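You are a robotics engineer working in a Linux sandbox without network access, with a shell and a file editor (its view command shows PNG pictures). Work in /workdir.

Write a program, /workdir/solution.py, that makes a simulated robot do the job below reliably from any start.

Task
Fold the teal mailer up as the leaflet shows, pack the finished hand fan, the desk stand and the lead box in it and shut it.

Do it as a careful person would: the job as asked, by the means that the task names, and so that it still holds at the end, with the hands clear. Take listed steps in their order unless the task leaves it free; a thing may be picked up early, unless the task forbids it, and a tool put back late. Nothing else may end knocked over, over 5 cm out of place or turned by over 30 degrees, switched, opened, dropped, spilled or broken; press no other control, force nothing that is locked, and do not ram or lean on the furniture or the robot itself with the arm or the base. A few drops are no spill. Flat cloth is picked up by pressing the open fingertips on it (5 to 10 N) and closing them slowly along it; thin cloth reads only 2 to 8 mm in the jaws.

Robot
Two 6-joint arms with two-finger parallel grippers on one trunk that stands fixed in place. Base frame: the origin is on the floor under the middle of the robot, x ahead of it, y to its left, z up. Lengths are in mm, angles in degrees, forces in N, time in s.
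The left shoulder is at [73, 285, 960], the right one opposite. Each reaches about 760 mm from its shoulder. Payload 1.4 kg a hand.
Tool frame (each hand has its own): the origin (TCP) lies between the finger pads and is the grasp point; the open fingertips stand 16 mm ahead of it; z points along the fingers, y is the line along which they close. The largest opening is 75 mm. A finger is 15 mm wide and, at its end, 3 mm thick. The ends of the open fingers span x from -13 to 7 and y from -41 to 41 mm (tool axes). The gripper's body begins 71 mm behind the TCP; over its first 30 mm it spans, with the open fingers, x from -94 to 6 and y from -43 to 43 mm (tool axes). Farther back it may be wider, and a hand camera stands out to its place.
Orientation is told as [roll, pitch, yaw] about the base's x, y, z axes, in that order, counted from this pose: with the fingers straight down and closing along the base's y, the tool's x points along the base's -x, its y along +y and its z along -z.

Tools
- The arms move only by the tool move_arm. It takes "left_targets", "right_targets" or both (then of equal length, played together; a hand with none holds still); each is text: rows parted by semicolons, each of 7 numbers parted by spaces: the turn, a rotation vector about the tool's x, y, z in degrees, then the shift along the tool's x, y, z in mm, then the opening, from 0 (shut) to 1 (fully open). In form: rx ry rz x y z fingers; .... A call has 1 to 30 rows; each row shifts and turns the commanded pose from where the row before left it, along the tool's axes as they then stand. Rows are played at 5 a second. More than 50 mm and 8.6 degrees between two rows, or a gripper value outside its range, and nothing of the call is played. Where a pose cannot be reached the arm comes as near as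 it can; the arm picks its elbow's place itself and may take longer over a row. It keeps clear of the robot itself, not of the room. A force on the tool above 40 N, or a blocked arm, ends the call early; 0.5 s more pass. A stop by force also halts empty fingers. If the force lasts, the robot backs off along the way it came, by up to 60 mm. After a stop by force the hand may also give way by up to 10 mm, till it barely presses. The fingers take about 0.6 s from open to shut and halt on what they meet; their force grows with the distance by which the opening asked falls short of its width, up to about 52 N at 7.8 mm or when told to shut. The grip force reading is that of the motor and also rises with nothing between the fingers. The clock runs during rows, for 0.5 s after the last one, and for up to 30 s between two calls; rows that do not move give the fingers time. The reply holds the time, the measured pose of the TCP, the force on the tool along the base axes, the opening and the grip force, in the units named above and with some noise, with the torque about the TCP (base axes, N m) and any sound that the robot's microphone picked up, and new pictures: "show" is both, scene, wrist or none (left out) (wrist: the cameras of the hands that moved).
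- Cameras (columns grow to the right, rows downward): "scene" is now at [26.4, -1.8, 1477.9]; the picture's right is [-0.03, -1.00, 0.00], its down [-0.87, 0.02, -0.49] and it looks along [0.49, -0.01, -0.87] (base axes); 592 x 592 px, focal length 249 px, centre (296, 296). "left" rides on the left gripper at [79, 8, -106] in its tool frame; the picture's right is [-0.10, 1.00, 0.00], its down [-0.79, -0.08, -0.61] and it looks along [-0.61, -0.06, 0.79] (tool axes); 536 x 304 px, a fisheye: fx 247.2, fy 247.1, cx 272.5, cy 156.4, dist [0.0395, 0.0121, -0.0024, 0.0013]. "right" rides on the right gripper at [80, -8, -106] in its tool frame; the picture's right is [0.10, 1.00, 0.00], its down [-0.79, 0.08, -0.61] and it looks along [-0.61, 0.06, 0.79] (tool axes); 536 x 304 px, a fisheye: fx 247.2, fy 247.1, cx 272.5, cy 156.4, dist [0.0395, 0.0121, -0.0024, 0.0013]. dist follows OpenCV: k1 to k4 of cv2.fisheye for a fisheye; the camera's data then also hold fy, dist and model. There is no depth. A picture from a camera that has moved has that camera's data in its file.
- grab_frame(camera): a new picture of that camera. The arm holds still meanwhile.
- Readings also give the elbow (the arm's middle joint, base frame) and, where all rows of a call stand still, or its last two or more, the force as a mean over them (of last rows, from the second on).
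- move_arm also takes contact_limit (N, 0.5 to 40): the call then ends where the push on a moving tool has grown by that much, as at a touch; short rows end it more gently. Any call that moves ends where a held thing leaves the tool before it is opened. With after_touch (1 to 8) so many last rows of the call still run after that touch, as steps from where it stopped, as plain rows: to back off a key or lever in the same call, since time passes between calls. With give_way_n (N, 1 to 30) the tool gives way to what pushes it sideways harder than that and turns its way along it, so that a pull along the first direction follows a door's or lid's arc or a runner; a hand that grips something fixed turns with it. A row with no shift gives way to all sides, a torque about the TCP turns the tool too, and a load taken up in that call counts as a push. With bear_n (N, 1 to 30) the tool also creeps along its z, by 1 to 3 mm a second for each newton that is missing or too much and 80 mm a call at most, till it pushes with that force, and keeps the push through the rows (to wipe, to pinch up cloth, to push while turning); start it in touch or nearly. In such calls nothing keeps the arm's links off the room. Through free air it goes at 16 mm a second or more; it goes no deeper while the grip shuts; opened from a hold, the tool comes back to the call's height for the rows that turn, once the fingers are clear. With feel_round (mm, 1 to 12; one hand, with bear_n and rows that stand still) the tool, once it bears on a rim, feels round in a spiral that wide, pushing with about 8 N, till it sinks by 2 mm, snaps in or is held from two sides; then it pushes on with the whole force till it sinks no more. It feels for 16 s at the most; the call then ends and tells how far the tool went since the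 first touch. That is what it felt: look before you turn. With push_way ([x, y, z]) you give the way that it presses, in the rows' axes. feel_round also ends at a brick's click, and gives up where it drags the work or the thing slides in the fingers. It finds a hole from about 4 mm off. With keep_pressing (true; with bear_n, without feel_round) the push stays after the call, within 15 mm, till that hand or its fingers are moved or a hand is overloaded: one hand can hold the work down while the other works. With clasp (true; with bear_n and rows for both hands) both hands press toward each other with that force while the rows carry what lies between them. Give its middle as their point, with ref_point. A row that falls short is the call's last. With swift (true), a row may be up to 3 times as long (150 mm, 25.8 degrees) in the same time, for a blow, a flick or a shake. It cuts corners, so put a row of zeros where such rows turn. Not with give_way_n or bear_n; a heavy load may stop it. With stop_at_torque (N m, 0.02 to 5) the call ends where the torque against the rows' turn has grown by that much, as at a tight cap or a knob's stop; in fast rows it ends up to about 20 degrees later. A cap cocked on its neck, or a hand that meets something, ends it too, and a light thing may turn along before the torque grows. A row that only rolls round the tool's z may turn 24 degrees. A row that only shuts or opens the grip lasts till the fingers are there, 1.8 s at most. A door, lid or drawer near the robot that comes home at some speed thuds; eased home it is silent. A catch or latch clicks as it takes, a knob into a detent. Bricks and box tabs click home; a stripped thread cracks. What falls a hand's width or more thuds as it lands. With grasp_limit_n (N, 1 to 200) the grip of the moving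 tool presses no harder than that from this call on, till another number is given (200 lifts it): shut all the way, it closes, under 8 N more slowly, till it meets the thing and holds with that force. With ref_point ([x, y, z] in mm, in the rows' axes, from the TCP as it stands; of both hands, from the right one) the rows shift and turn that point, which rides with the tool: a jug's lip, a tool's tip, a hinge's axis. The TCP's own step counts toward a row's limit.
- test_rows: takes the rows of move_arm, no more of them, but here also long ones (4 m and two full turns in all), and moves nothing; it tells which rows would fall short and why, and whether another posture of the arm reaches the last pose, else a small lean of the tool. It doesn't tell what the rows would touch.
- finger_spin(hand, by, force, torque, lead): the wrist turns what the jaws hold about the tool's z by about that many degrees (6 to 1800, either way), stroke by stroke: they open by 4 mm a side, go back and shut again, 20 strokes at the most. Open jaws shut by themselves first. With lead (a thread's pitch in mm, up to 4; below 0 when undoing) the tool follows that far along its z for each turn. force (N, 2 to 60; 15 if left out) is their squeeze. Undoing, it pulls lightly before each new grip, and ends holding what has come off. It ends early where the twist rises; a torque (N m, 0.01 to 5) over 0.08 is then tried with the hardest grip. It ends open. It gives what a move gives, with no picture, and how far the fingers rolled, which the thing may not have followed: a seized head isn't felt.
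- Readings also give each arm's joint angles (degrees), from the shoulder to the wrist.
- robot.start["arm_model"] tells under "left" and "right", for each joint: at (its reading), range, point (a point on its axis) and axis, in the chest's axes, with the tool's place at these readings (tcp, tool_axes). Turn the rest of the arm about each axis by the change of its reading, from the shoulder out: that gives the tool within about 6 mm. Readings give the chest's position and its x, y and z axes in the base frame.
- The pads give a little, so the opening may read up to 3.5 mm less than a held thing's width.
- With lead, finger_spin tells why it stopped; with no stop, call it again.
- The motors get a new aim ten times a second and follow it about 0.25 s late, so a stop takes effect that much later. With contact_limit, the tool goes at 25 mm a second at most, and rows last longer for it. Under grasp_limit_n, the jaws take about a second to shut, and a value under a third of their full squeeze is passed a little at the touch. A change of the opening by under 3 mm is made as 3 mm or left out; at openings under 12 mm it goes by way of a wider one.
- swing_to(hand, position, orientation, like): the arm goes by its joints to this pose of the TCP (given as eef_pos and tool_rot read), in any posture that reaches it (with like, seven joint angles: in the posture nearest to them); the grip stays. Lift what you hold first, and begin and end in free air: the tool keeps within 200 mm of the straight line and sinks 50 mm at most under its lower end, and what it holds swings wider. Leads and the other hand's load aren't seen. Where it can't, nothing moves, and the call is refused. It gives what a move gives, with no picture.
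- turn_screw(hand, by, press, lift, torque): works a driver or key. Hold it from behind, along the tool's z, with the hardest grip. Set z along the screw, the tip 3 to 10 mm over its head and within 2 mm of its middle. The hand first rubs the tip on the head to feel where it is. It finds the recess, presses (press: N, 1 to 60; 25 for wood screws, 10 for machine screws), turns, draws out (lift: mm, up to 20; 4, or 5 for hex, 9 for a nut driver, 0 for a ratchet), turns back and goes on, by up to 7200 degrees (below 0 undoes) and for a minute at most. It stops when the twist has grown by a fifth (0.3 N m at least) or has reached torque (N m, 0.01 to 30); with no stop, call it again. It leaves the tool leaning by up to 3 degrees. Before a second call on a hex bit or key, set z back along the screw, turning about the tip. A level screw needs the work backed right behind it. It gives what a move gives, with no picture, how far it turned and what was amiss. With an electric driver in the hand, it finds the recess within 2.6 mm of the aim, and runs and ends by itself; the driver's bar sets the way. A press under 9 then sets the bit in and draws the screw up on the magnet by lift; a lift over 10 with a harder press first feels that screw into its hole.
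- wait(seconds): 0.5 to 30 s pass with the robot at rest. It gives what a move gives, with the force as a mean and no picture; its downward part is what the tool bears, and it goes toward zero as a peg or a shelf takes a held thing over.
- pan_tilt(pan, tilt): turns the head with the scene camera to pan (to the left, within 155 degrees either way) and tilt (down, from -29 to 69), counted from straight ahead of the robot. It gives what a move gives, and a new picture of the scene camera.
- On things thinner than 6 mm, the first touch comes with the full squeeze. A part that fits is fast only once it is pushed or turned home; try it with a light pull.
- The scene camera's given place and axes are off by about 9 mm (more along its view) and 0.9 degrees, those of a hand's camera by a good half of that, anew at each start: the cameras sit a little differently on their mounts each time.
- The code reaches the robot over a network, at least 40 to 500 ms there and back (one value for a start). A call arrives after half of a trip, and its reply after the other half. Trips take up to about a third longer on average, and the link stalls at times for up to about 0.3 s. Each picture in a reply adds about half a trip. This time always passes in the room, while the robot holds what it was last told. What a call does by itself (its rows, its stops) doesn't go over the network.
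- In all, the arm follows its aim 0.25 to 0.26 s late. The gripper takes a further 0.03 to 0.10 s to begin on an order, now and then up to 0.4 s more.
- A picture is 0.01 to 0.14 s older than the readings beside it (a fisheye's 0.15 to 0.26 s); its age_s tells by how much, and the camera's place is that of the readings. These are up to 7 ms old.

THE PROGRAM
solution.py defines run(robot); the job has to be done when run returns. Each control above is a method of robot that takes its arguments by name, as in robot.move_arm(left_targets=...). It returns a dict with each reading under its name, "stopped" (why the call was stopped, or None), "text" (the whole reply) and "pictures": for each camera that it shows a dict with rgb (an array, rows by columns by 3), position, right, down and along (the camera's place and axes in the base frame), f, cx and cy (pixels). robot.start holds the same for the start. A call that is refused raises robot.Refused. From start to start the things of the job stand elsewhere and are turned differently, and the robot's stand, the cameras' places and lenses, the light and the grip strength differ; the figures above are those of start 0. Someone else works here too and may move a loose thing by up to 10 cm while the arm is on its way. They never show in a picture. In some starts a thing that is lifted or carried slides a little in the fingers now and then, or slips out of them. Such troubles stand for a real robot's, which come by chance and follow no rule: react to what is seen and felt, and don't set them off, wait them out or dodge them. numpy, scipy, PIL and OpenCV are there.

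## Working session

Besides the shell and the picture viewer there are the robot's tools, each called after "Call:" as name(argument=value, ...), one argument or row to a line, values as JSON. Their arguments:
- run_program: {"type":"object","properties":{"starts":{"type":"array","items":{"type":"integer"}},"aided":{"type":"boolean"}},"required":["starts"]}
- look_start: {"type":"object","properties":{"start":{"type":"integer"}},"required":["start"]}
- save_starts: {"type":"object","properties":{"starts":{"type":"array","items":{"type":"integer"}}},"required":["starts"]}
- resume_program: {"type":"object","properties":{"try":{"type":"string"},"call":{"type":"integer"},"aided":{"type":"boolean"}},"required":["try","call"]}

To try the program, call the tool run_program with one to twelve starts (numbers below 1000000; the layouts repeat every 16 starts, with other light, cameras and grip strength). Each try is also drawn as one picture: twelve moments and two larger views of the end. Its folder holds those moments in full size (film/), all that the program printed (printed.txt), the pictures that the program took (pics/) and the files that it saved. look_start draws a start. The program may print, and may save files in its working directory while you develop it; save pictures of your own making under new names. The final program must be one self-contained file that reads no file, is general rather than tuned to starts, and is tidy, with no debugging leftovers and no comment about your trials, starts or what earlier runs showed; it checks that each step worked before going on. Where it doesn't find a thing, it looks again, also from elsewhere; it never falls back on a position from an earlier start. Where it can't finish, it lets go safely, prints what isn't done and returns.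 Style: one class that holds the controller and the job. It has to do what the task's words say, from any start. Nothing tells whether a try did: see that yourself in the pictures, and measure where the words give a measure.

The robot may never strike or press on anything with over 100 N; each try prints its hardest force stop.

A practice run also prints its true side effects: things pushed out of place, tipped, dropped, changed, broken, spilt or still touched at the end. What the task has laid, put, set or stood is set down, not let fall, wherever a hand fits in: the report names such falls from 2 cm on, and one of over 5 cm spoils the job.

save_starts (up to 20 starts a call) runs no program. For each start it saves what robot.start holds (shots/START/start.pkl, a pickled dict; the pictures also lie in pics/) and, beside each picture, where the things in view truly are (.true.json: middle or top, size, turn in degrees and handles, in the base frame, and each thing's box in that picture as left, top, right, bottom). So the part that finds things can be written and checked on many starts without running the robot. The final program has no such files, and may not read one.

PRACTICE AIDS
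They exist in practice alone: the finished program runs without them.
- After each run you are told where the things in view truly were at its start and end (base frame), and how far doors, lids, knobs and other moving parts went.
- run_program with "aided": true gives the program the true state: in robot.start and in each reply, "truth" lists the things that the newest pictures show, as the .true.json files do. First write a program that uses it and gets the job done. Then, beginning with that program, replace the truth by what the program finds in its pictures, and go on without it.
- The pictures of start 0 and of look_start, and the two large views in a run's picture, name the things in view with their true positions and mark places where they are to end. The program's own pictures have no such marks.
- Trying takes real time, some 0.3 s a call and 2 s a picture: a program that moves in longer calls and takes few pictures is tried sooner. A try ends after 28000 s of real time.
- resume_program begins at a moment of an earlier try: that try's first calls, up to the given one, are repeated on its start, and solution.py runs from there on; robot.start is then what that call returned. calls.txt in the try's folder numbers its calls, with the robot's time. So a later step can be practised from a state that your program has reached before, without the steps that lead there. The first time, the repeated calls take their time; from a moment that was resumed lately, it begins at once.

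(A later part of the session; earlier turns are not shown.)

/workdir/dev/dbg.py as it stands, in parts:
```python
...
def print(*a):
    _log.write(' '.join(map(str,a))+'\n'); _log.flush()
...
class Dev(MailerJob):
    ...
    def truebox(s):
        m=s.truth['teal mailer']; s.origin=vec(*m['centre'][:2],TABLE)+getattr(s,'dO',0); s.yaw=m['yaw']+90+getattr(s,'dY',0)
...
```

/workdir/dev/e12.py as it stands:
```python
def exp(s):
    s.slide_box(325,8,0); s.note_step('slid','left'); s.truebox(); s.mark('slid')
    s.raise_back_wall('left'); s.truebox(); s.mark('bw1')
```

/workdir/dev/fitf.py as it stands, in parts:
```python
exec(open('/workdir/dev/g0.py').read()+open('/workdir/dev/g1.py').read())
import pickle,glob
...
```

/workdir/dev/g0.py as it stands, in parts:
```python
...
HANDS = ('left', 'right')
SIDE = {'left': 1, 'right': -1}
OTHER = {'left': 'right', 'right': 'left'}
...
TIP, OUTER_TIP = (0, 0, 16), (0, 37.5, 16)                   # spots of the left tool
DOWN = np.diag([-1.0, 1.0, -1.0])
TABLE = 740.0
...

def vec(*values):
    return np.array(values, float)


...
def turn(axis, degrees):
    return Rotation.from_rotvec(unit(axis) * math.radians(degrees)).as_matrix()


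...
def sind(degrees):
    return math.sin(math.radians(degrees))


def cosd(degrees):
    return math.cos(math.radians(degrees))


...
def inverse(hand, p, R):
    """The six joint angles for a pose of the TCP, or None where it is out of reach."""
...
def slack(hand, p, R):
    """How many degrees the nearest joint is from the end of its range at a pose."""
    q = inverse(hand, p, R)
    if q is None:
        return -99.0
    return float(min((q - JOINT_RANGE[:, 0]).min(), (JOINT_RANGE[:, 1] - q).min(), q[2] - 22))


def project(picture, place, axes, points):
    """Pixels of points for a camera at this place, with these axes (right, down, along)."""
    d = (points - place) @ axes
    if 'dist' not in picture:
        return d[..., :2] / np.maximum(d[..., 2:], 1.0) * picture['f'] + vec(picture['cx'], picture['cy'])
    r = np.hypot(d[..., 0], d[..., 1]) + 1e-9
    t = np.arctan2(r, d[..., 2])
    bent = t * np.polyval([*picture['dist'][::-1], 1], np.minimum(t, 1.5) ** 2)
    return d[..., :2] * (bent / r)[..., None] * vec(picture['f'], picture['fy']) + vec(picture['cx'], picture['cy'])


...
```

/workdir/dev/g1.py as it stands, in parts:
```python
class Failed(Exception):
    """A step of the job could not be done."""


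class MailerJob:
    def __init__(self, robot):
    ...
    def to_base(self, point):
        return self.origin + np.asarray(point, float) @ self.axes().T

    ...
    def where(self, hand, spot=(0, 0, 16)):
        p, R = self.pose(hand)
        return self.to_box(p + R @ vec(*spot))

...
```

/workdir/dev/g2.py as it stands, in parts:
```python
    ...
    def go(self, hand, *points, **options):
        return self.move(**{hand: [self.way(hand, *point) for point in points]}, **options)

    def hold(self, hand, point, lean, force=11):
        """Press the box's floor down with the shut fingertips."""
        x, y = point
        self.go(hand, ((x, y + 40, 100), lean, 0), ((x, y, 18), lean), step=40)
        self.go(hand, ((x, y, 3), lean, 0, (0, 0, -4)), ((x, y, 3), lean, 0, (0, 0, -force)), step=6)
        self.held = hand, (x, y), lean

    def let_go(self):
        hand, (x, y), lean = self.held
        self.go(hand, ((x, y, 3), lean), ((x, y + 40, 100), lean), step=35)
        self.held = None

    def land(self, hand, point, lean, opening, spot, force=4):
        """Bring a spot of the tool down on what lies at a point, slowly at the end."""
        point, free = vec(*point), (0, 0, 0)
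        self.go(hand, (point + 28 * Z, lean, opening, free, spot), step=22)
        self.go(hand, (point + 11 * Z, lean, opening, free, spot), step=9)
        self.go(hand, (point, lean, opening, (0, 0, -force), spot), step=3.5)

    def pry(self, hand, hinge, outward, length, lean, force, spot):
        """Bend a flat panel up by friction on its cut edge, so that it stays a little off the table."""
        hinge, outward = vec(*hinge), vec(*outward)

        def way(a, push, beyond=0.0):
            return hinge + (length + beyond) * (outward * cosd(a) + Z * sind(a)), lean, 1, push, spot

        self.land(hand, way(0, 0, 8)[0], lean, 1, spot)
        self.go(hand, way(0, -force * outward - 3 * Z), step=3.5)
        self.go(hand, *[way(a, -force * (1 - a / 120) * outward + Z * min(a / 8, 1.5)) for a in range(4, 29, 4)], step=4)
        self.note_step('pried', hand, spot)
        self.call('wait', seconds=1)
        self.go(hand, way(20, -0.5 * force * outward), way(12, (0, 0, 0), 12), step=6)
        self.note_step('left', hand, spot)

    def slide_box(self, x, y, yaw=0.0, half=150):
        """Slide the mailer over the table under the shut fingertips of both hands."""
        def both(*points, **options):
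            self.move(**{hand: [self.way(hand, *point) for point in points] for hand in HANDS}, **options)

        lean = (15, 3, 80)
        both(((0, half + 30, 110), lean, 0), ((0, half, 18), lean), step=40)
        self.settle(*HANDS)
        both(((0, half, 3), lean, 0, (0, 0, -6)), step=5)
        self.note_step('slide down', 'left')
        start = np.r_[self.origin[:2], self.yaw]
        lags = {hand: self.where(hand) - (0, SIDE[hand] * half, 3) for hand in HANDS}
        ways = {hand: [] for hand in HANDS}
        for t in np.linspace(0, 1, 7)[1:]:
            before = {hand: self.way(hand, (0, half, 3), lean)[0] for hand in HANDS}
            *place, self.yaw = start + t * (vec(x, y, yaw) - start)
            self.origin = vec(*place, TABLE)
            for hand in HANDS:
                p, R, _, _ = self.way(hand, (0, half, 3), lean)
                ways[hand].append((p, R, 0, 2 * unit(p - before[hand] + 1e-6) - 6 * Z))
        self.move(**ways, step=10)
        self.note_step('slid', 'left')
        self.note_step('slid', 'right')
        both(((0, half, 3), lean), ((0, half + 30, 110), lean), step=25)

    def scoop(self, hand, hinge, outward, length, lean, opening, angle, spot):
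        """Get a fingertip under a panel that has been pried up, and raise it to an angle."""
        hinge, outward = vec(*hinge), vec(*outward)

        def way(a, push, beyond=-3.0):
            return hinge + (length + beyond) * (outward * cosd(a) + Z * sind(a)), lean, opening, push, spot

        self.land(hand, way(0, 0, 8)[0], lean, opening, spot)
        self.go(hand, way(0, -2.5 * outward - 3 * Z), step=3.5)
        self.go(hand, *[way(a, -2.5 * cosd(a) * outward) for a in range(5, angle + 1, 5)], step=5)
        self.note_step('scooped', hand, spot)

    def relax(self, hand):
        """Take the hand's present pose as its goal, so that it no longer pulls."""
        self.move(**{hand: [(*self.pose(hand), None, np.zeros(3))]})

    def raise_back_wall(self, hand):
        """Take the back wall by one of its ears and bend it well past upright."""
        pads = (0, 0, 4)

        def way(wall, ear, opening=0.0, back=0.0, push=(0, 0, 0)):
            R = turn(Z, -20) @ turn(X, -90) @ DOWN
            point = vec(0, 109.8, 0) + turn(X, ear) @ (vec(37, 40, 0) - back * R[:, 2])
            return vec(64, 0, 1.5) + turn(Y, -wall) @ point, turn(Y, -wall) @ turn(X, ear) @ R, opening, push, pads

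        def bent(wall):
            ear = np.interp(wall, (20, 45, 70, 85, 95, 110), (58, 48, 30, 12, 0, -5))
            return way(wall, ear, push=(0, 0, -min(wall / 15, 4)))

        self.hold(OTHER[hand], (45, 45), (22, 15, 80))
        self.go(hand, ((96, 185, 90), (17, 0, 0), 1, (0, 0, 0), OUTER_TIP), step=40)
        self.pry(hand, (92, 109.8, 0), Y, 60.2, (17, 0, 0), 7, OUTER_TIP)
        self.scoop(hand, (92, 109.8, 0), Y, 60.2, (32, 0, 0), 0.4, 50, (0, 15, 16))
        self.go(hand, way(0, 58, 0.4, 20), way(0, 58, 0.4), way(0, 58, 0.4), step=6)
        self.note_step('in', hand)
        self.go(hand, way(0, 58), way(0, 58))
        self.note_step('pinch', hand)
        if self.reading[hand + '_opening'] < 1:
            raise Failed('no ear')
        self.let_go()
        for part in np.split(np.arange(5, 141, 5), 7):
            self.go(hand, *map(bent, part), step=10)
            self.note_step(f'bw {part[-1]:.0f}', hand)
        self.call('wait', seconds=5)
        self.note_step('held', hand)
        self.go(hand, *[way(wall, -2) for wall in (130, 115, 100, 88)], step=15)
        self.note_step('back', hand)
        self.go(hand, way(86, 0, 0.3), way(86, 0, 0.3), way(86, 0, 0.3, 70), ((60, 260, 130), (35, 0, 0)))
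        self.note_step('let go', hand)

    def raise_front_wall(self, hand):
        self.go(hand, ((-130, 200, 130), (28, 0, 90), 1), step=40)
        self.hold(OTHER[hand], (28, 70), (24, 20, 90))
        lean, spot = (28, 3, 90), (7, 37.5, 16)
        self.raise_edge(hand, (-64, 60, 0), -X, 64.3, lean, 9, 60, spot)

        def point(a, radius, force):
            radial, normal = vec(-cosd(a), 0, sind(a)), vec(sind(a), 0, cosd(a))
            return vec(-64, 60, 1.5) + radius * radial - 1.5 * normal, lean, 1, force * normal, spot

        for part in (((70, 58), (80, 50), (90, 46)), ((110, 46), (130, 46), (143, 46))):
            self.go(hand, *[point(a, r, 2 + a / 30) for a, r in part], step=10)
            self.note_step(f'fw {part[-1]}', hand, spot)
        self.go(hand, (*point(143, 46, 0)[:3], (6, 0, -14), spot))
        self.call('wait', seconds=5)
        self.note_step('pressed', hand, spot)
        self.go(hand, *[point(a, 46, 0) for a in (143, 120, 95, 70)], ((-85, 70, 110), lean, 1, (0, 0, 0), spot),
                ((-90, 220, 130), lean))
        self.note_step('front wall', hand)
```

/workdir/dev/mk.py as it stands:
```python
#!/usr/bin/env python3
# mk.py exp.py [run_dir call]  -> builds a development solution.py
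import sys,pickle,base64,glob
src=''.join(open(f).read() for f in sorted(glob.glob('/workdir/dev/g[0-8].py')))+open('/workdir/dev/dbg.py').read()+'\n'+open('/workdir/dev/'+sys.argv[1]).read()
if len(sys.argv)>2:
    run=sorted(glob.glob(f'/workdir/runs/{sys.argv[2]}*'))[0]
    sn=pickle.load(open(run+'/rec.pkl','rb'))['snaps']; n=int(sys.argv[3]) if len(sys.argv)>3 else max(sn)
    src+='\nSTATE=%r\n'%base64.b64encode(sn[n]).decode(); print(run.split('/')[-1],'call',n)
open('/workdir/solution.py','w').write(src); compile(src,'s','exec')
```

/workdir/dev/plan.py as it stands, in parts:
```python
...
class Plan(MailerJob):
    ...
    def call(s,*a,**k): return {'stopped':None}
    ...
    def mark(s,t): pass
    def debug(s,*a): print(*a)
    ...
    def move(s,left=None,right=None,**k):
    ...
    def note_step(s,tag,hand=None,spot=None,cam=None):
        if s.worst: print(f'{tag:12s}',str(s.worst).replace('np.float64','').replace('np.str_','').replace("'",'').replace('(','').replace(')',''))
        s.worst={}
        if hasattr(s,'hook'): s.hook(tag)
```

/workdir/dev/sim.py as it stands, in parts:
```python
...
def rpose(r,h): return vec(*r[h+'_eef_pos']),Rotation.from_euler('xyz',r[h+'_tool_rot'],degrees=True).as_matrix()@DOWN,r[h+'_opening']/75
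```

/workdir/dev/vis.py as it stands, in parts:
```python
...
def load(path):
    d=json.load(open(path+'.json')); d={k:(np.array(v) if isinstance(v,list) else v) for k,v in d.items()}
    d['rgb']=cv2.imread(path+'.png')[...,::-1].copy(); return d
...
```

```bash
cd /workdir
python3 - <<'E'
s=open('dev/g2.py').read()
a=s.index("    def slide_box("); b=s.index("    def scoop(")
s=s[:a]+'''    def carry(self, x, y, yaw, grips):
        """Slide the mailer to a place with both hands, which are on it at the given waypoints."""
        def spots():
            return np.array([self.to_base(self.where(hand))[:2] for hand in HANDS])

        first, start = spots(), np.r_[self.origin[:2], self.yaw]
        aim = now = start
        for _ in range(3):
            rest = vec(x, y, yaw) - now
            if np.linalg.norm(rest * (1, 1, 3)) < 6:
                break
            ways = {hand: [] for hand in HANDS}
            for *place, self.yaw in np.linspace(aim, aim + rest, 2 + int(abs(rest[2]) / 6))[1:]:
                self.origin = vec(*place, TABLE)
                for hand in HANDS:
                    ways[hand].append(self.way(hand, *grips[hand]))
            self.move(**ways, step=10)
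            aim, last = aim + rest, spots()
            spin = np.angle(complex(*(last[1] - last[0])) / complex(*(first[1] - first[0])), deg=True)
            now = np.r_[last.mean(0) + turn(Z, spin)[:2, :2] @ (start[:2] - first.mean(0)), start[2] + spin]
            self.debug('carried', now)
        self.origin, self.yaw = vec(*now[:2], TABLE), now[2]
        self.move(**{hand: [self.way(hand, *grips[hand])] for hand in HANDS}, step=10)

    def both(self, *points, **options):
        return self.move(**{hand: [self.way(hand, *point) for point in points] for hand in HANDS}, **options)

    def slide_box(self, x, y, yaw=0.0, half=150):
        """Slide the mailer over the table under the shut fingertips of both hands."""
        lean = (15, 3, 80)
        self.both(((0, half + 30, 110), lean, 0), ((0, half, 30), lean), step=40)
        self.both(((0, half, 14), lean), step=9)
        press = ((0, half, 3), lean, 0, (0, 0, -5))
        self.both(press, step=3.5)
        self.carry(x, y, yaw, {hand: press for hand in HANDS})
        self.note_step('slid', 'left')
        self.both(((0, half, 3), lean), ((0, half + 30, 110), lean), step=25)

'''+s[b:]
a=s.index("    def raise_back_wall("); b=s.index("    def raise_front_wall(")
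s=s[:a]+'''    def raise_back_wall(self, hand):
        """Take the lid by one of its wings and bend the back wall well past upright."""
        other = OTHER[hand]

        def way(wall, wing, twist, opening=0.0, push=(0, 0, 0), back=0.0):
            R = turn(Z, -twist) @ turn(X, -90) @ DOWN
            point = vec(0, 101.7, 0) + turn(X, wing) @ (vec(134, 36, 0) - back * R[:, 2])
            T = turn(Y, -wall)
            return vec(64, 0, 1.5) + T @ point, T @ turn(X, wing) @ R, opening, push, (0, 0, 4)

        def bent(wall, twist, down=0.0):
            wing = np.interp(wall, (20, 45, 65, 90, 110), (58, 45, 30, 0, -3) if twist < 10 else (35, 30, 15, 0, -3))
            force = min(wall / 25, 2 + wall / 60)
            return way(wall, wing, twist, push=force * vec(-sind(wall), 0, cosd(wall)) - down * Z)

        self.hold(other, (190, 70), (25, 15, 60))
        self.go(hand, ((200, 170, 90), (17, 0, 0), 1, (0, 0, 0), OUTER_TIP), step=40)
        self.pry(hand, (202, 101.7, 0), Y, 56.3, (17, 0, 0), 8, OUTER_TIP)
        self.scoop(hand, (202, 101.7, 0), Y, 56.3, (32, 0, 0), 0.4, 50, (0, 15, 16))
        self.go(hand, way(0, 58, 0, 0.4, back=15), way(0, 58, 0, 0.4), way(0, 58, 0, 0.4), step=6)
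        self.note_step('in', hand)
        self.go(hand, way(0, 58, 0), way(0, 58, 0))
        self.note_step('pinch', hand)
        if self.reading[hand + '_opening'] < 1:
            raise Failed('no wing')
        self.let_go()
        self.hold(other, (25, 46), (19, 20, 87))
        for part in np.split(np.arange(5, 61, 5), 2):
            self.go(hand, *[bent(wall, 0) for wall in part], step=12)
            self.note_step(f'bw {part[-1]:.0f}', hand)
        self.call('wait', seconds=3)
        self.go(hand, way(45, 35, 0), way(45, 35, 0, 0.16), way(45, 35, 0, 0.16), way(47, 32, 22, 0.16), way(47, 32, 22), way(47, 32, 22), step=10)
        self.note_step('regrip', hand)
        self.go(hand, *[bent(wall, 22) for wall in range(50, 86, 5)], step=10)
        self.note_step('bw 85', hand)
        self.carry(388, 0, 0, {hand: bent(85, 22), other: ((25, 46, 3), (19, 20, 87), 0, (0, 0, -8))})
        self.note_step('carried', hand)
        self.go(hand, bent(85, 22, 7), step=5)
        self.let_go()
        self.go(other, ((0, 280, 150), (20, 0, 60)), step=40)
        self.note_step('alone', hand)
        for part in np.split(np.arange(88, 144, 5), 3):
            self.go(hand, *[bent(wall, 22, np.interp(wall, (90, 143), (7, 3))) for wall in part], step=8)
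            self.note_step(f'bw {part[-1]:.0f}', hand)
        self.call('wait', seconds=5)
        self.note_step('held', hand)
        self.go(hand, *[way(wall, -3, 22) for wall in (143, 130, 115, 100, 86)], step=15)
        self.note_step('back', hand)
        self.go(hand, way(86, 0, 22, 0.3), way(86, 0, 22, 0.3), way(86, 0, 22, 0.3, back=70), ((60, 280, 190), (35, 0, 0)))
        self.note_step('let go', hand)

'''+s[b:]
s=s.replace('''        self.go(hand, ((x, y + 40, 100), lean, 0), ((x, y, 18), lean), step=40)
        self.go(hand, ((x, y, 3), lean, 0, (0, 0, -4)), ((x, y, 3), lean, 0, (0, 0, -force)), step=6)
''','''        self.go(hand, ((x, y + 40, 100), lean, 0), step=40)
        self.land(hand, (x, y, 3), lean, 0, TIP)
        self.go(hand, ((x, y, 3), lean, 0, (0, 0, -force)), step=6)
''')
open('dev/g2.py','w').write(s)
E
cat > dev/t.py <<'E'
exec(open('/workdir/dev/plan.py').read())
p=Plan((325,0,0)); p.reading={'left_opening':2}; p.skip=('base','llw','lid')
def carry(x,y,w,g): p.origin=vec(x,y,TABLE); p.box=(x,y,w); p.move(**{h:[p.way(h,*g[h])] for h in HANDS})
p.carry=carry; p.raise_back_wall('left')
E
python3 dev/t.py;python3 dev/mk.py e12.py 017 34
```

```text
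pried        {arms: 86, f-, f+root, slack: 5, l, 200, 134, 100, deck: 105, f+, r, box: 18.5, f-, rlw, r, 190, -70, 3, low: 33, l}
left         {arms: 89, f-, f+root, slack: 16, l, 202, 118, 30, deck: 249, cam, l, box: 55.7, f-, tf, l, 202, 132, 25, low: 47, l}
scooped      {arms: 120, -, f+, slack: 26, l, 202, 126, 45, deck: 249, cam, l, box: 54.8, f-, tf, l, 202, 142, 7, low: 26, l}
in           {arms: 120, -, f+, slack: 30, l, 198, 122, 34, deck: 245, cam, l, box: 55.0, f-, tf, l, 198, 114, 21, low: 40, l}
pinch        {arms: 120, -, f+, slack: 30, l, 198, 114, 21, deck: 245, cam, l, box: 53.9, f-, tf, l, 198, 114, 21, low: 48, l}
bw 30        {arms: 120, -, f+, slack: 42, l, 195, 114, 33, deck: 95, motor, r, box: 18.5, f-, rlw, r, 190, -70, 3, low: 45, r}
bw 60        {arms: 120, -, f+, slack: 35, l, 119, 121, 124, deck: 146, l4, l, box: 58.8, cam, liw, l, 119, 121, 124, low: 62, l}
regrip       {arms: 120, -, f+, slack: 36, l, 149, 121, 105, deck: 171, cam, l, box: 60, f+, -, l, 149, 121, 105, low: 73, l}
bw 85        {arms: 116, f-, f-root, slack: 21, l, 83, 126, 129, deck: 182, plate, l, box: 60, f+, -, l, 138, 124, 107, low: 82, l}
carried      {arms: 116, f-, f-root, slack: 21, l, 42, 126, 130, deck: 123, l4, r, box: 36.2, f-, bw, r, 25, -46, 3, low: 45, r}
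alone        {arms: 116, f-, f-root, slack: 21, l, 73, 126, 130, deck: 145, l4, r, box: 36.2, f-, bw, r, 25, -46, 3, low: 45, r}
bw 103       {arms: 120, -, f+, slack: 20, l, 67, 126, 130, deck: 201, plate, l, box: 60, f+, -, l, 67, 126, 130, low: 83, l}
bw 123       {arms: 120, -, f+, slack: 21, l, 25, 126, 125, deck: 123, plate, l, box: 60, f+, -, l, 25, 126, 125, low: 74, l}
bw 143       {arms: 120, -, f+, slack: 10, l, -38, 126, 80, deck: 41, l4, l, box: 56.0, cam, liw, l, -38, 126, 80, low: 55, l}
back         {arms: 120, -, f+, slack: 10, l, -38, 126, 80, deck: 41, l4, l, box: 56.0, cam, liw, l, -38, 126, 80, low: 55, l}
let go       {arms: 120, -, f+, slack: 5, l, 60, 280, 190, deck: 202, cam, l, box: 60, f+, -, l, 73, 126, 130, low: 82, l}
017_start0 call 34
```

```bash
cd /workdir && sed -i 's/((200, 170, 90), (17, 0, 0)/((190, 170, 65), (17, 0, 0)/; s/((60, 280, 190), (35, 0, 0))/((20, 270, 150), (35, 5, 20))/' dev/g2.py && cat > dev/e12.py <<'E'
def exp(s):
    s.slide_box(325,0,0); s.note_step('slid','left'); print(s.origin,s.yaw); s.truebox(); s.mark('slid')
    s.raise_back_wall('left'); print(s.origin,s.yaw); s.truebox(); s.mark('bw1')
E
python3 dev/mk.py e12.py 017 34
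```

```text
017_start0 call 34
```

Call:
resume_program(
  try="017_start0",
  call=34,
  aided=true,
)

```text
start 0: the program ran to its end; ended at 73 s after 14 calls; force stops 0; side effects: fan box lid is still touched; picture: runs/028_start0/film.png
truly, at the start (base frame, mm): teal mailer middle [402.0, -107.0, 741.0], turned -88.0 degrees; finished hand fan middle [641.0, 224.0, 762.0], turned 95.0 degrees; teal mailer inside top [406.0, -107.0, 743.0], turned -88.0 degrees; desk stand middle [478.0, -407.0, 753.0], turned -51.0 degrees; lead box middle [575.0, -397.0, 751.0], turned 175.0 degrees; teal mailer left front ear middle [303.0, 29.0, 741.0], turned to -0.0 degrees (shut 90.0, open 0.0); teal mailer front wall middle [306.0, -109.0, 741.0], turned to 0.0 degrees (shut 90.0, open 0.0); teal mailer left outer wall middle [398.0, 39.0, 741.0], turned to 0.0 degrees (shut 90.0, open 0.0); teal mailer left wall top middle [397.0, 75.0, 741.0], turned to 0.0 degrees (shut 90.0, open 0.0); teal mailer left inner wall middle [396.0, 110.0, 741.0], turned to 0.0 degrees (shut 90.0, open 0.0); teal mailer left back ear middle [493.0, 35.0, 741.0], turned to 0.0 degrees (shut 90.0, open 0.0); folded orange t-shirt middle [510.0, -624.0, 769.0], turned -89.0 degrees; teal mailer right front ear middle [311.0, -248.0, 741.0], turned to -0.0 degrees (shut 90.0, open 0.0); folded orange t-shirt middle [516.0, -632.0, 749.0], turned -91.0 degrees; teal mailer back wall middle [499.0, -104.0, 741.0], turned to -0.0 degrees (shut 90.0, open 0.0); teal mailer right outer wall middle [406.0, -253.0, 741.0], turned to 0.0 degrees (shut 90.0, open 0.0)
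truly, at the end (base frame, mm): teal mailer middle [332.0, -5.0, 742.0], turned -90.0 degrees; finished hand fan middle [641.0, 224.0, 762.0], turned 95.0 degrees; teal mailer inside top [336.0, -5.0, 743.0], turned -90.0 degrees; lead box middle [575.0, -397.0, 751.0], turned 175.0 degrees; teal mailer right lid wing middle [525.0, -132.0, 742.0], turned to 0.1 degrees (shut 90.0, open 0.0); teal mailer lid middle [524.0, -5.0, 741.0], turned to 0.0 degrees (shut 90.0, open 0.0); teal mailer right back ear middle [427.0, -144.0, 742.0], turned to 0.1 degrees (shut 90.0, open 0.0); teal mailer back wall middle [429.0, -5.0, 741.0], turned to -0.0 degrees (shut 90.0, open 0.0); teal mailer tuck flap middle [615.0, -5.0, 741.0], turned to 0.1 degrees (shut 90.0, open 0.0); teal mailer left wall top middle [333.0, 177.0, 742.0], turned to 0.5 degrees (shut 90.0, open 0.0); teal mailer left inner wall middle [333.0, 213.0, 742.0], turned to -0.0 degrees (shut 90.0, open 0.0); teal mailer left outer wall middle [333.0, 141.0, 742.0], turned to -0.0 degrees (shut 90.0, open 0.0); teal mailer left front ear middle [238.0, 134.0, 742.0], turned to 0.0 degrees (shut 90.0, open 0.0); teal mailer left back ear middle [428.0, 134.0, 742.0], turned to 0.0 degrees (shut 90.0, open 0.0); teal mailer right outer wall middle [332.0, -151.0, 741.0], turned to 0.0 degrees (shut 90.0, open 0.0); teal mailer left lid wing middle [525.0, 121.0, 741.0], turned to 0.0 degrees (shut 90.0, open 0.0)
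truly, parts that move: teal mailer left front ear turns from 90 (shut) to 0 (open) degrees: -0 at the start, -0 to -0 on the way, 0 at the end; teal mailer front wall turns from 90 (shut) to 0 (open) degrees: 0 at the start, 0 to 0 on the way, 0 at the end; teal mailer left outer wall turns from 90 (shut) to 0 (open) degrees: 0 at the start, 0 to 0 on the way, -0 at the end; teal mailer left wall top turns from 90 (shut) to 0 (open) degrees: 0 at the start, 0 to 0.6 on the way, 0.5 at the end; teal mailer left inner wall turns from 90 (shut) to 0 (open) degrees: 0 at the start, 0 to 0 on the way, -0 at the end; teal mailer left back ear turns from 90 (shut) to 0 (open) degrees: 0 at the start, 0 to 0 on the way, 0 at the end; teal mailer right front ear turns from 90 (shut) to 0 (open) degrees: -0 at the start, -0 to -0 on the way, 0 at the end; teal mailer back wall turns from 90 (shut) to 0 (open) degrees: -0 at the start, -0 to -0 on the way, -0 at the end
```

```bash
cd /workdir && cat runs/028*/log.txt
```

```text
carried [341.9  -7.2   1.8]
carried [326.1   2.1   0.2]
[41 63s] slid: l [ -1.7 149.5   3.9] e=[-1.7 -0.5  0.9] r=0.4 F=[-1.5  0.6  6. ] o=0.0 | box 332 -5 741 0 0 
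[43 65s] slid: l [  2.8 177.1 113.3] e=[ 2.8 -2.9  3.3] r=0.6 F=[ 0.1 -0.7 -1.2] o=0.0 | box 332 -5 742 0 0 
[326.1   2.1 740. ] 0.20530042415537875
== MARK slid call 43 t 65.3
EXC Failed('the left hand cannot reach [533. 126. 831.]') ['run:716', 'exp:723', 'raise_back_wall:613', 'go:506', 'move:250', 'aim:259', 'joints_for:213']
== MARK end call 48 t 73.1
```

```bash
cd /workdir && python3 - <<'E'
s=open('dev/g0.py').read()
s=s.replace('''def project(picture''','''def within_reach(hand, p, R):
    """This pose, or the nearest one that the arm reaches by leaning the tool about its fingertips."""
    across = np.cross(Z, p - vec(60, 300 * SIDE[hand], 0))
    for lean in sorted(range(-40, 41, 2), key=abs):
        leaned = turn(across, lean) @ R
        place = p + 16 * (R - leaned)[:, 2]
        if slack(hand, place, leaned) > 3:
            return place, leaned
    raise Failed(f'the {hand} hand cannot reach {np.round(p)}')


def project(picture''')
s=s.replace('''class Failed(Exception):
    """A step of the job could not be done."""


''','')
s=s.replace('''def vec(*values):''','''class Failed(Exception):
    """A step of the job could not be done."""


def vec(*values):''')
open('dev/g0.py','w').write(s)
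s=open('dev/g1.py').read()
s=s.replace('''        q = inverse(hand, p, R)
        if q is None:
            raise Failed(f'the {hand} hand cannot reach {np.round(p)}')
''','''        q = inverse(hand, *within_reach(hand, p, R))
''')
open('dev/g1.py','w').write(s)
E
grep -n "class Failed" dev/g*.py; tail -3 dev/g0.py; cat > dev/e12.py <<'E'
def exp(s):
    s.raise_back_wall('left'); print(s.origin,s.yaw); s.truebox(); s.mark('bw1')
E
python3 dev/mk.py e12.py 028 43; cat runs/028_start0/calls.txt | tail -15
```

```text
dev/g0.py:37:class Failed(Exception):
dev/g1.py:1:class Failed(Exception):
    return np.array(points), np.array(ways)


028_start0 call 43
34 53.0 s grab_frame
35 54.7 s move_arm
36 55.7 s move_arm
37 57.6 s move_arm
38 60.4 s move_arm
39 61.8 s move_arm
40 63.0 s move_arm
41 63.2 s grab_frame
42 65.3 s move_arm
43 65.5 s grab_frame
44 67.5 s move_arm
45 68.9 s move_arm
46 70.0 s move_arm
47 71.9 s move_arm
48 73.1 s move_arm
```

```bash
cd /workdir && sed -i '1,4d' dev/g1.py && head -3 dev/g1.py && python3 dev/mk.py e12.py 028 43
```

```text
class MailerJob:
    def __init__(self, robot):
        self.robot = robot
028_start0 call 43
```

Call:
resume_program(
  try="028_start0",
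  call=43,
  aided=true,
)

```text
start 0: the program ran to its end; ended at 104 s after 25 calls; force stops 0; side effects: fan box lid is still touched; picture: runs/029_start0/film.png
truly, at the start (base frame, mm): teal mailer middle [402.0, -107.0, 741.0], turned -88.0 degrees; finished hand fan middle [641.0, 224.0, 762.0], turned 95.0 degrees; teal mailer inside top [406.0, -107.0, 743.0], turned -88.0 degrees; desk stand middle [478.0, -407.0, 753.0], turned -51.0 degrees; lead box middle [575.0, -397.0, 751.0], turned 175.0 degrees; teal mailer left front ear middle [303.0, 29.0, 741.0], turned to -0.0 degrees (shut 90.0, open 0.0); teal mailer front wall middle [306.0, -109.0, 741.0], turned to 0.0 degrees (shut 90.0, open 0.0); teal mailer left outer wall middle [398.0, 39.0, 741.0], turned to 0.0 degrees (shut 90.0, open 0.0); teal mailer left wall top middle [397.0, 75.0, 741.0], turned to 0.0 degrees (shut 90.0, open 0.0); teal mailer left inner wall middle [396.0, 110.0, 741.0], turned to 0.0 degrees (shut 90.0, open 0.0); teal mailer left back ear middle [493.0, 35.0, 741.0], turned to 0.0 degrees (shut 90.0, open 0.0); folded orange t-shirt middle [510.0, -624.0, 769.0], turned -89.0 degrees; teal mailer right front ear middle [311.0, -248.0, 741.0], turned to -0.0 degrees (shut 90.0, open 0.0); folded orange t-shirt middle [516.0, -632.0, 749.0], turned -91.0 degrees; teal mailer back wall middle [499.0, -104.0, 741.0], turned to -0.0 degrees (shut 90.0, open 0.0); teal mailer right outer wall middle [406.0, -253.0, 741.0], turned to 0.0 degrees (shut 90.0, open 0.0)
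truly, at the end (base frame, mm): teal mailer middle [332.0, -5.0, 742.0], turned -90.0 degrees; finished hand fan middle [641.0, 224.0, 762.0], turned 95.0 degrees; teal mailer inside top [336.0, -5.0, 743.0], turned -90.0 degrees; lead box middle [575.0, -397.0, 751.0], turned 175.0 degrees; teal mailer left lid wing middle [525.0, 121.0, 746.0], turned to 11.7 degrees (shut 90.0, open 0.0); teal mailer right lid wing middle [525.0, -131.0, 742.0], turned to 0.2 degrees (shut 90.0, open 0.0); teal mailer lid middle [524.0, -5.0, 741.0], turned to 0.0 degrees (shut 90.0, open 0.0); teal mailer left back ear middle [428.0, 134.0, 742.0], turned to 0.0 degrees (shut 90.0, open 0.0); teal mailer right back ear middle [427.0, -144.0, 742.0], turned to 0.1 degrees (shut 90.0, open 0.0); teal mailer back wall middle [429.0, -5.0, 741.0], turned to -0.0 degrees (shut 90.0, open 0.0); teal mailer tuck flap middle [615.0, -5.0, 741.0], turned to 0.1 degrees (shut 90.0, open 0.0); teal mailer left outer wall middle [333.0, 141.0, 742.0], turned to -0.0 degrees (shut 90.0, open 0.0); teal mailer left wall top middle [333.0, 177.0, 742.0], turned to 0.5 degrees (shut 90.0, open 0.0); teal mailer right outer wall middle [332.0, -151.0, 742.0], turned to 0.0 degrees (shut 90.0, open 0.0); teal mailer left inner wall middle [333.0, 212.0, 742.0], turned to -0.0 degrees (shut 90.0, open 0.0); teal mailer right wall top middle [332.0, -187.0, 742.0], turned to 0.4 degrees (shut 90.0, open 0.0)
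truly, parts that move: teal mailer left front ear turns from 90 (shut) to 0 (open) degrees: -0 at the start, -0 to -0 on the way, 0 at the end; teal mailer front wall turns from 90 (shut) to 0 (open) degrees: 0 at the start, 0 to 0 on the way, 0 at the end; teal mailer left outer wall turns from 90 (shut) to 0 (open) degrees: 0 at the start, 0 to 0 on the way, -0 at the end; teal mailer left wall top turns from 90 (shut) to 0 (open) degrees: 0 at the start, 0 to 0.6 on the way, 0.5 at the end; teal mailer left inner wall turns from 90 (shut) to 0 (open) degrees: 0 at the start, 0 to 0 on the way, -0 at the end; teal mailer left back ear turns from 90 (shut) to 0 (open) degrees: 0 at the start, 0 to 0 on the way, 0 at the end; teal mailer right front ear turns from 90 (shut) to 0 (open) degrees: -0 at the start, -0 to -0 on the way, 0 at the end; teal mailer back wall turns from 90 (shut) to 0 (open) degrees: -0 at the start, -0 to -0 on the way, -0 at the end
```

```bash
cd /workdir && cat runs/029*/log.txt
```

```text
[55 86s] pried: l [195.6 150.8  20.9] e=[-6.4 -0.6 -5.6] r=2.4 F=[ 1.7  6.9 -0.2] o=75.0 | box 332 -5 742 0 0 lwing=20
[58 90s] left: l [200.7 166.3  17.7] e=[-1.3 -2.2  3.5] r=4.5 F=[-0.1 -0.1  0.2] o=74.6 | box 332 -5 742 0 0 lwing=7
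[64 100s] scooped: l [211.9 124.9  70.3] e=[  9.9 -11.   29.5] r=5.7 F=[-4.5  1.2  0.4] o=30.0 | box 332 -5 742 0 0 lwing=15
[66 102s] in: l [190.4 116.7  19.1] e=[-7.6  2.3 -2.8] r=2.1 F=[-5.5  1.8  2.1] o=30.0 | box 332 -5 742 0 0 lwing=7
[68 104s] pinch: l [191.7 115.2  15.9] e=[-6.3  0.7 -5.9] r=1.7 F=[-4.2 -0.1  0.6] o=0.0 | box 332 -5 742 0 0 lwing=12
EXC Failed('no wing') ['run:725', 'exp:731', 'raise_back_wall:630']
== MARK end call 68 t 103.9
```

```bash
cd /workdir && cat > dev/jq.py <<'E'
exec(open('/workdir/dev/sim.py').read())
run=sorted(glob.glob(f'/workdir/runs/{int(sys.argv[1]):03d}_*'))[0]; a,b=map(int,sys.argv[2].split(':')); h=sys.argv[3]
for c in pickle.load(open(run+'/rec.pkl','rb'))['rec']:
    if a<=c['n']<=b and c['control']!='grab_frame':
        p,R,_=rpose(c['r'],h); o,w=c['box']; A=turn(Z,w); f=lambda p,R:(p+16*R[:,2]-o)@A
        print(c['n'],'goal',f(*c['goal'][h]),'cmd',f(*c['cmd'][h]),'read',f(p,R),'F',vec(*c['r'][h+'_wrist_force']),'\n    qc',inverse(h,*c['cmd'][h]),'q',inverse(h,p,R),'hd',c['heading'][h])
E
python3 dev/jq.py 29 50:67 left
```

```text
50 goal [202.  130.1  39. ] cmd [194.3 135.   48.6] read [193.4 136.7  51.5] F [ 2.9 -0.2  0.2] 
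    qc [12.7 72.5 32.3 69.8 71.4 15.4] q [12.8 73.  30.4 71.6 72.1 14.8] hd [-0.5 -1.   1.  -1.  -1.   1. ]
51 goal [202.  130.1  22. ] cmd [184.4 137.    6.5] read [179.7 138.9  13. ] F [-0.1 -0.2  2.3] 
    qc [12.7 76.3 34.7 66.7 71.4 15.4] q [12.8 75.3 35.2 68.1 72.  14.8] hd [-0.5  1.   1.  -1.  -1.   1. ]
52 goal [202.  130.1  11. ] cmd [177.  144.9 -13.2] read [164.3 142.    2.8] F [-5.3  1.3  4. ] 
    qc [12.9 84.7 22.  74.8 74.  15.2] q [12.9 82.5 23.8 77.8 72.3 15.4] hd [-0.   1.  -1.   1.   0.6  1. ]
53 goal [202.  122.1  11. ] cmd [173.2  86.    2.5] read [181.3 127.9  12.6] F [-3.9  8.6  4.4] 
    qc [16.8 78.6 32.4 65.7 66.3 18. ] q [13.9 76.2 33.4 68.2 71.8 16.1] hd [ 1.   1.  -1.   1.  -0.6  1. ]
54 goal [202.  115.5  37.4] cmd [180.8  84.6  46.8] read [181.1 124.8  29.6] F [ 1.9  6.9 -0.2] 
    qc [16.8 76.5 26.4 72.  66.7 18.6] q [14.2 76.8 28.4 72.8 71.9 16.3] hd [ 1.   0.8 -1.   1.  -0.3  1. ]
56 goal [202.  115.5  37.4] cmd [180.8  84.6  46.8] read [185.8 123.8  33.7] F [3.9 5.9 0.5] 
    qc [16.8 76.5 26.4 72.  66.7 18.6] q [14.3 77.3 26.3 73.4 71.9 16.3] hd [ 1.   0.8 -1.   1.  -0.3  1. ]
57 goal [202.  132.6  25.2] cmd [194.9 139.7  34.3] read [185.9 139.8  26.6] F [-0.1 -0.1  0.2] 
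    qc [12.3 72.9 34.8 67.1 71.4 13.4] q [12.4 72.6 37.2 66.7 71.3 14.1] hd [-1. -1.  1. -1. -1. -1.]
59 goal [202.  153.3  35.9] cmd [184.2 160.1  31.8] read [190.1 163.6  32.8] F [-3.8 -0.2 -0.4] 
    qc [ 5.7 81.5 23.6 77.2 56.4  7.2] q [ 5.9 79.5 26.4 74.6 58.7  8.5] hd [-1.  1. -1.  1. -1. -1.]
60 goal [202.  153.3  18.9] cmd [185.2 160.    6.2] read [190.4 161.   19.5] F [-0.4  0.3  1. ] 
    qc [ 5.7 82.4 27.6 71.9 56.4  7.2] q [ 5.8 81.7 25.6 73.5 57.2  7.7] hd [-1.  1.  1. -1. -1. -1.]
61 goal [202.  153.3   7.9] cmd [179.4 166.  -22.7] read [183.  161.2  10.8] F [-5.1  1.7  8.8] 
    qc [ 5.7 84.7 28.9 69.5 58.4  6.7] q [ 5.5 81.  29.6 71.7 56.2  7.6] hd [-1.  1.  1. -1. -1. -1.]
62 goal [202.  142.3   7.9] cmd [186.2 136.   -8.5] read [184.6 156.    9.1] F [-0.2  5.2  6.3] 
    qc [ 8.4 84.5 26.5 69.  56.6 10.5] q [ 6.3 83.5 24.6 74.  57.2  9.6] hd [ 1.   1.  -1.  -1.  -0.5  1. ]
63 goal [202.  123.2  48.8] cmd [192.  117.   70.9] read [198.8 120.6  75.6] F [-4.5  1.3  0.4] 
    qc [ 9.9 73.3 31.3 70.6 55.5 13. ] q [ 9.7 72.  32.3 68.9 56.2 12. ] hd [ 1.  -1.  -1.   1.  -0.6  1. ]
65 goal [198.  114.4  21.9] cmd [180.9 120.9   6.1] read [177.4 124.5  17.8] F [-5.5  1.9  2.1] 
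    qc [10.5 80.7 30.5 68.2 58.3 13.9] q [ 9.9 78.1 33.5 68.5 57.6 13.5] hd [ 1.  1.  1. -1.  1.  1.]
67 goal [198.  114.4  21.9] cmd [180.9 120.9   6.1] read [178.7 123.   14.5] F [-4.2  0.   0.6] 
    qc [10.5 80.7 30.5 68.2 58.3 13.9] q [10.1 78.4 33.6 67.6 57.6 13.5] hd [ 1.  1.  1. -1.  1.  1.]
```

```bash
cd /workdir && python3 - <<'E'
s=open('dev/g2.py').read()
a=s.index("    def pry("); b=s.index("    def carry(")
s=s[:a]+'''    def lift_edge(self, hand, hinge, outward, length, lean, opening, spot, force, angle):
        """Raise a flat panel to an angle by a fingertip that presses on its cut edge."""
        def way(a, push, beyond=0.0):
            return hinge + (length + beyond) * (outward * cosd(a) + Z * sind(a)), lean, opening, push, spot

        self.land(hand, way(0, 0, 8)[0], lean, opening, spot, 3)
        self.go(hand, way(0, -force[0] * outward - 2 * Z), step=3.5)
        self.go(hand, *[way(a, -np.interp(a, (0, angle), force) * outward + Z * min(a / 8, 1.5))
                        for a in np.linspace(0, angle, 9)[1:]], step=4)
        self.note_step(f'edge {angle}', hand, spot)
        return way

    def pry(self, hand, hinge, outward, length, lean, spot, force):
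        """Bend a flat panel so that it stays a little off the table and a fingertip gets under it."""
        way = self.lift_edge(hand, hinge, outward, length, lean, 1, spot, (force, 0.75 * force), 28)
        self.call('wait', seconds=1)
        self.go(hand, way(20, -0.5 * force * outward), way(12, (0, 0, 0), 12), step=6)
        self.note_step('left', hand, spot)

'''+s[b:]
a=s.index("    def scoop("); b=s.index("    def relax(")
s=s[:a]+s[b:]
a=s.index("        self.go(hand, ((190, 170, 65)"); b=s.index("        self.note_step('pinch', hand)")
s=s[:a]+'''        hinge, steep = vec(204, 101.7, 0), way(0, 73, -14)[1]
        self.go(hand, ((195, 170, 70), steep, 1, (0, 0, 0), OUTER_TIP), step=40)
        self.pry(hand, hinge, Y, 56.3, steep, OUTER_TIP, 8)
        self.lift_edge(hand, hinge, Y, 54, way(0, 58, -14)[1], 0.4, (0, 15, 16), (6, 1), 48)
        self.go(hand, way(0, 58, -14, 0.4, back=15), way(0, 58, -14, 0.4), way(0, 58, -14, 0.4), step=6)
        self.note_step('in', hand)
        self.go(hand, way(0, 58, -14), way(0, 58, -14))
'''+s[b:]
s=s.replace("bent(wall, 0) for","bent(wall, -14) for").replace("way(45, 35, 0), way(45, 35, 0, 0.16), way(45, 35, 0, 0.16)","way(45, 35, -14), way(45, 35, -14, 0.16), way(45, 35, -14, 0.16)")
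open('dev/g2.py','w').write(s)
E
python3 dev/t.py | cut -c1-100;python3 dev/mk.py e12.py 028 43
```

```text
edge 28      {arms: 84, f-, f+root, slack: 20, l, -59, 403, 192, deck: 104, f+, l, box: 18.5, f-, rl
left         {arms: 87, f-root, f+root, slack: 53, l, 204, 118, 30, deck: 222, cam, l, box: 55.2, f-
edge 48      {arms: 120, -, f+, slack: 59, l, 204, 150, 35, deck: 222, cam, l, box: 55.1, f-, tf, l,
in           {arms: 120, -, f+, slack: 60, l, 197, 122, 34, deck: 215, cam, l, box: 54.3, f-, tf, l,
pinch        {arms: 120, -, f+, slack: 61, l, 200, 114, 22, deck: 219, cam, l, box: 53.2, f-, tf, l,
bw 30        {arms: 120, -, f+, slack: 46, r, 25, -86, 100, deck: 95, motor, r, box: 18.5, f-, rlw, 
bw 60        {arms: 120, -, f+, slack: 0, l, 120, 121, 126, deck: 86, l4, l, box: 28.6, cam, liw, l,
regrip       {arms: 120, -, f+, slack: 28, l, 150, 121, 108, deck: 139, l4, l, box: 40.4, cam, liw, 
bw 85        {arms: 116, f-, f-root, slack: 21, l, 83, 126, 129, deck: 182, plate, l, box: 60, f+, -
carried      {arms: 116, f-, f-root, slack: 21, l, 42, 126, 130, deck: 123, l4, r, box: 36.2, f-, bw
alone        {arms: 116, f-, f-root, slack: 21, l, 73, 126, 130, deck: 145, l4, r, box: 36.2, f-, bw
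bw 103       {arms: 120, -, f+, slack: 20, l, 67, 126, 130, deck: 201, plate, l, box: 60, f+, -, l, 
bw 123       {arms: 120, -, f+, slack: 21, l, 25, 126, 125, deck: 123, plate, l, box: 60, f+, -, l, 
bw 143       {arms: 120, -, f+, slack: 10, l, -38, 126, 80, deck: 41, l4, l, box: 56.0, cam, liw, l,
back         {arms: 120, -, f+, slack: 10, l, -38, 126, 80, deck: 41, l4, l, box: 56.0, cam, liw, l,
let go       {arms: 120, -, f+, slack: 12, l, 74, 191, 156, deck: 160, cam, l, box: 60, f+, -, l, 73
028_start0 call 43
```

Call:
resume_program(
  try="028_start0",
  call=43,
  aided=true,
)

```text
start 0: the program ran to its end; ended at 96 s after 19 calls; force stops 1, the hardest at 40 N; side effects: fan box lid is still touched; fan box left dust is still touched; picture: runs/030_start0/film.png
truly, at the start (base frame, mm): teal mailer middle [402.0, -107.0, 741.0], turned -88.0 degrees; finished hand fan middle [641.0, 224.0, 762.0], turned 95.0 degrees; teal mailer inside top [406.0, -107.0, 743.0], turned -88.0 degrees; desk stand middle [478.0, -407.0, 753.0], turned -51.0 degrees; lead box middle [575.0, -397.0, 751.0], turned 175.0 degrees; teal mailer left front ear middle [303.0, 29.0, 741.0], turned to -0.0 degrees (shut 90.0, open 0.0); teal mailer front wall middle [306.0, -109.0, 741.0], turned to 0.0 degrees (shut 90.0, open 0.0); teal mailer left outer wall middle [398.0, 39.0, 741.0], turned to 0.0 degrees (shut 90.0, open 0.0); teal mailer left wall top middle [397.0, 75.0, 741.0], turned to 0.0 degrees (shut 90.0, open 0.0); teal mailer left inner wall middle [396.0, 110.0, 741.0], turned to 0.0 degrees (shut 90.0, open 0.0); teal mailer left back ear middle [493.0, 35.0, 741.0], turned to 0.0 degrees (shut 90.0, open 0.0); folded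 orange t-shirt middle [510.0, -624.0, 769.0], turned -89.0 degrees; teal mailer right front ear middle [311.0, -248.0, 741.0], turned to -0.0 degrees (shut 90.0, open 0.0); folded orange t-shirt middle [516.0, -632.0, 749.0], turned -91.0 degrees; teal mailer back wall middle [499.0, -104.0, 741.0], turned to -0.0 degrees (shut 90.0, open 0.0); teal mailer right outer wall middle [406.0, -253.0, 741.0], turned to 0.0 degrees (shut 90.0, open 0.0)
truly, at the end (base frame, mm): teal mailer middle [333.0, -5.0, 742.0], turned -90.0 degrees; finished hand fan middle [641.0, 224.0, 762.0], turned 95.0 degrees; teal mailer inside top [337.0, -5.0, 743.0], turned -90.0 degrees; lead box middle [575.0, -397.0, 751.0], turned 175.0 degrees; teal mailer left lid wing middle [526.0, 120.0, 747.0], turned to 13.6 degrees (shut 90.0, open 0.0); teal mailer right lid wing middle [525.0, -131.0, 742.0], turned to 0.2 degrees (shut 90.0, open 0.0); teal mailer lid middle [524.0, -5.0, 741.0], turned to 0.0 degrees (shut 90.0, open 0.0); teal mailer left back ear middle [428.0, 134.0, 742.0], turned to 0.0 degrees (shut 90.0, open 0.0); teal mailer right back ear middle [427.0, -143.0, 742.0], turned to 0.1 degrees (shut 90.0, open 0.0); teal mailer back wall middle [429.0, -5.0, 742.0], turned to -0.0 degrees (shut 90.0, open 0.0); teal mailer tuck flap middle [615.0, -5.0, 742.0], turned to 0.1 degrees (shut 90.0, open 0.0); teal mailer right outer wall middle [332.0, -151.0, 742.0], turned to 0.0 degrees (shut 90.0, open 0.0); teal mailer left outer wall middle [333.0, 141.0, 742.0], turned to -0.0 degrees (shut 90.0, open 0.0); teal mailer left wall top middle [333.0, 177.0, 742.0], turned to 0.5 degrees (shut 90.0, open 0.0); teal mailer left inner wall middle [333.0, 213.0,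 742.0], turned to -0.0 degrees (shut 90.0, open 0.0); teal mailer right wall top middle [332.0, -186.0, 742.0], turned to 0.4 degrees (shut 90.0, open 0.0)
truly, parts that move: teal mailer left front ear turns from 90 (shut) to 0 (open) degrees: -0 at the start, -0 to -0 on the way, 0 at the end; teal mailer front wall turns from 90 (shut) to 0 (open) degrees: 0 at the start, 0 to 0 on the way, 0 at the end; teal mailer left outer wall turns from 90 (shut) to 0 (open) degrees: 0 at the start, 0 to 0 on the way, -0 at the end; teal mailer left wall top turns from 90 (shut) to 0 (open) degrees: 0 at the start, 0 to 0.5 on the way, 0.5 at the end; teal mailer left inner wall turns from 90 (shut) to 0 (open) degrees: 0 at the start, 0 to 0 on the way, -0 at the end; teal mailer left back ear turns from 90 (shut) to 0 (open) degrees: 0 at the start, 0 to 0 on the way, 0 at the end; teal mailer right front ear turns from 90 (shut) to 0 (open) degrees: -0 at the start, -0 to -0 on the way, 0 at the end; teal mailer back wall turns from 90 (shut) to 0 (open) degrees: -0 at the start, -0 to -0 on the way, -0 at the end
```

```bash
cd /workdir && cat runs/030*/log.txt
```

```text
[55 86s] edge 28: l [202.3 149.5  32.8] e=[-1.7 -1.9  6.3] r=0.4 F=[-0.3  5.3 -0.9] o=75.0 | box 332 -5 742 0 0 lwing=30
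[58 90s] left: l [207.6 166.8  19.6] e=[ 3.6 -1.7  5.4] r=1.1 F=[ 2.9 -0.6 -0.7] o=74.6 | box 332 -5 742 0 0 lwing=13
  # 62 move_arm ['stopped in row 6 (left hand): the force on the tool passed its limit at 40 N (the readings are from after the stop); the commanded pose is now the measured one']
EXC RuntimeError('stop') ['run:718', 'exp:724', 'raise_back_wall:617', 'lift_edge:543', 'go:515', 'move:261', 'play:293', 'call:691']
== MARK end call 62 t 96.2
```

```bash
cd /workdir && python3 dev/jq.py 30 50:67 left | grep -v qc; python3 - <<'E'
import pickle
r=pickle.load(open('/workdir/runs/030_start0/rec.pkl','rb'))['rec']
print(r[-1]['args']); print(r[-1]['r']['right_wrist_force'],r[-1]['r']['left_moment'])
E
```

```text
50 goal [204.  130.1  39. ] cmd [202.  136.4  28.4] read [188.9 137.7  31. ] F [-4.3  1.1  0.9] 
51 goal [204.  130.1  22. ] cmd [190.4 139.    2.4] read [191.5 137.2  15.4] F [ 0.7 -0.5  1.5] 
52 goal [204.  130.1  11. ] cmd [181.7 143.5 -21.1] read [190.9 138.2   8.6] F [-2.9  1.3  7.4] 
53 goal [204.  122.1  11. ] cmd [182.9  85.6   3.1] read [190.2 129.4   8.8] F [-3.2  8.7  5.5] 
54 goal [204.  115.5  37.4] cmd [197.8  83.7  67.3] read [191.4 123.   36.9] F [-0.2  5.3 -0.9] 
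56 goal [204.  115.5  37.4] cmd [197.8  83.7  67.3] read [191.3 122.5  38.4] F [-1.1  5.  -0.8] 
57 goal [204.  132.6  25.2] cmd [200.1 139.4  31.3] read [196.1 139.9  24.3] F [ 2.9 -0.7 -0.7] 
59 goal [204.  151.   35.9] cmd [201.1 156.8  43.4] read [195.1 161.3  27.8] F [ 3.7 -0.6 -1.4] 
60 goal [204.  151.   18.9] cmd [191.2 157.7   2.7] read [193.5 157.9  14.2] F [ 0.3 -0.5  0.9] 
61 goal [204.  151.    7.9] cmd [182.9 162.4 -21.9] read [193.2 158.    6.6] F [-1.3  1.5  6.5] 
62 goal [204.  143.    7.9] cmd [184.8 120.5  -6.4] read [196.1 147.1   7. ] F [-0.4 -0.2  1.1] 
{'left_targets': '0.624 0.201 -0.508 1.142 -8.740 2.248 0.400; 0.624 0.198 -0.318 1.196 -8.503 2.206 0.400; 0.608 0.056 0.274 0.239 -6.189 1.213 0.400; 0.613 0.050 0.284 0.190 -6.239 1.221 0.400; 0.619 0.044 0.294 0.142 -6.290 1.229 0.400; 0.715 0.072 0.305 0.190 -6.607 1.210 0.400'}
[-1.7, -2.0, 5.8] [0.01, -0.02, -0.03]
```

```bash
cd /workdir
python3 - <<'E'
s=open('dev/g2.py').read()
s=s.replace("""lean, opening, spot, 3)
        self.go(hand, way(0, -force[0] * outward - 2 * Z), step=3.5)""","""lean, opening, spot, 1.5)
        self.go(hand, way(0, -force[0] * outward - 1 * Z), step=3.5)""")
s=s.replace("self.lift_edge(hand, hinge, Y, 54, way(0, 58, -14)[1], 0.4, (0, 15, 16), (6, 1), 48)","self.lift_edge(hand, hinge, Y, 54, steep, 0.4, (0, 15, 16), (5, 1), 48)")
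s=s.replace("for part in np.split(np.arange(5, 61, 5), 2):","for part in np.split(np.linspace(5, 57, 12), 2):")
open('dev/g2.py','w').write(s)
E
python3 dev/mk.py e12.py 028 43
```

```text
028_start0 call 43
```

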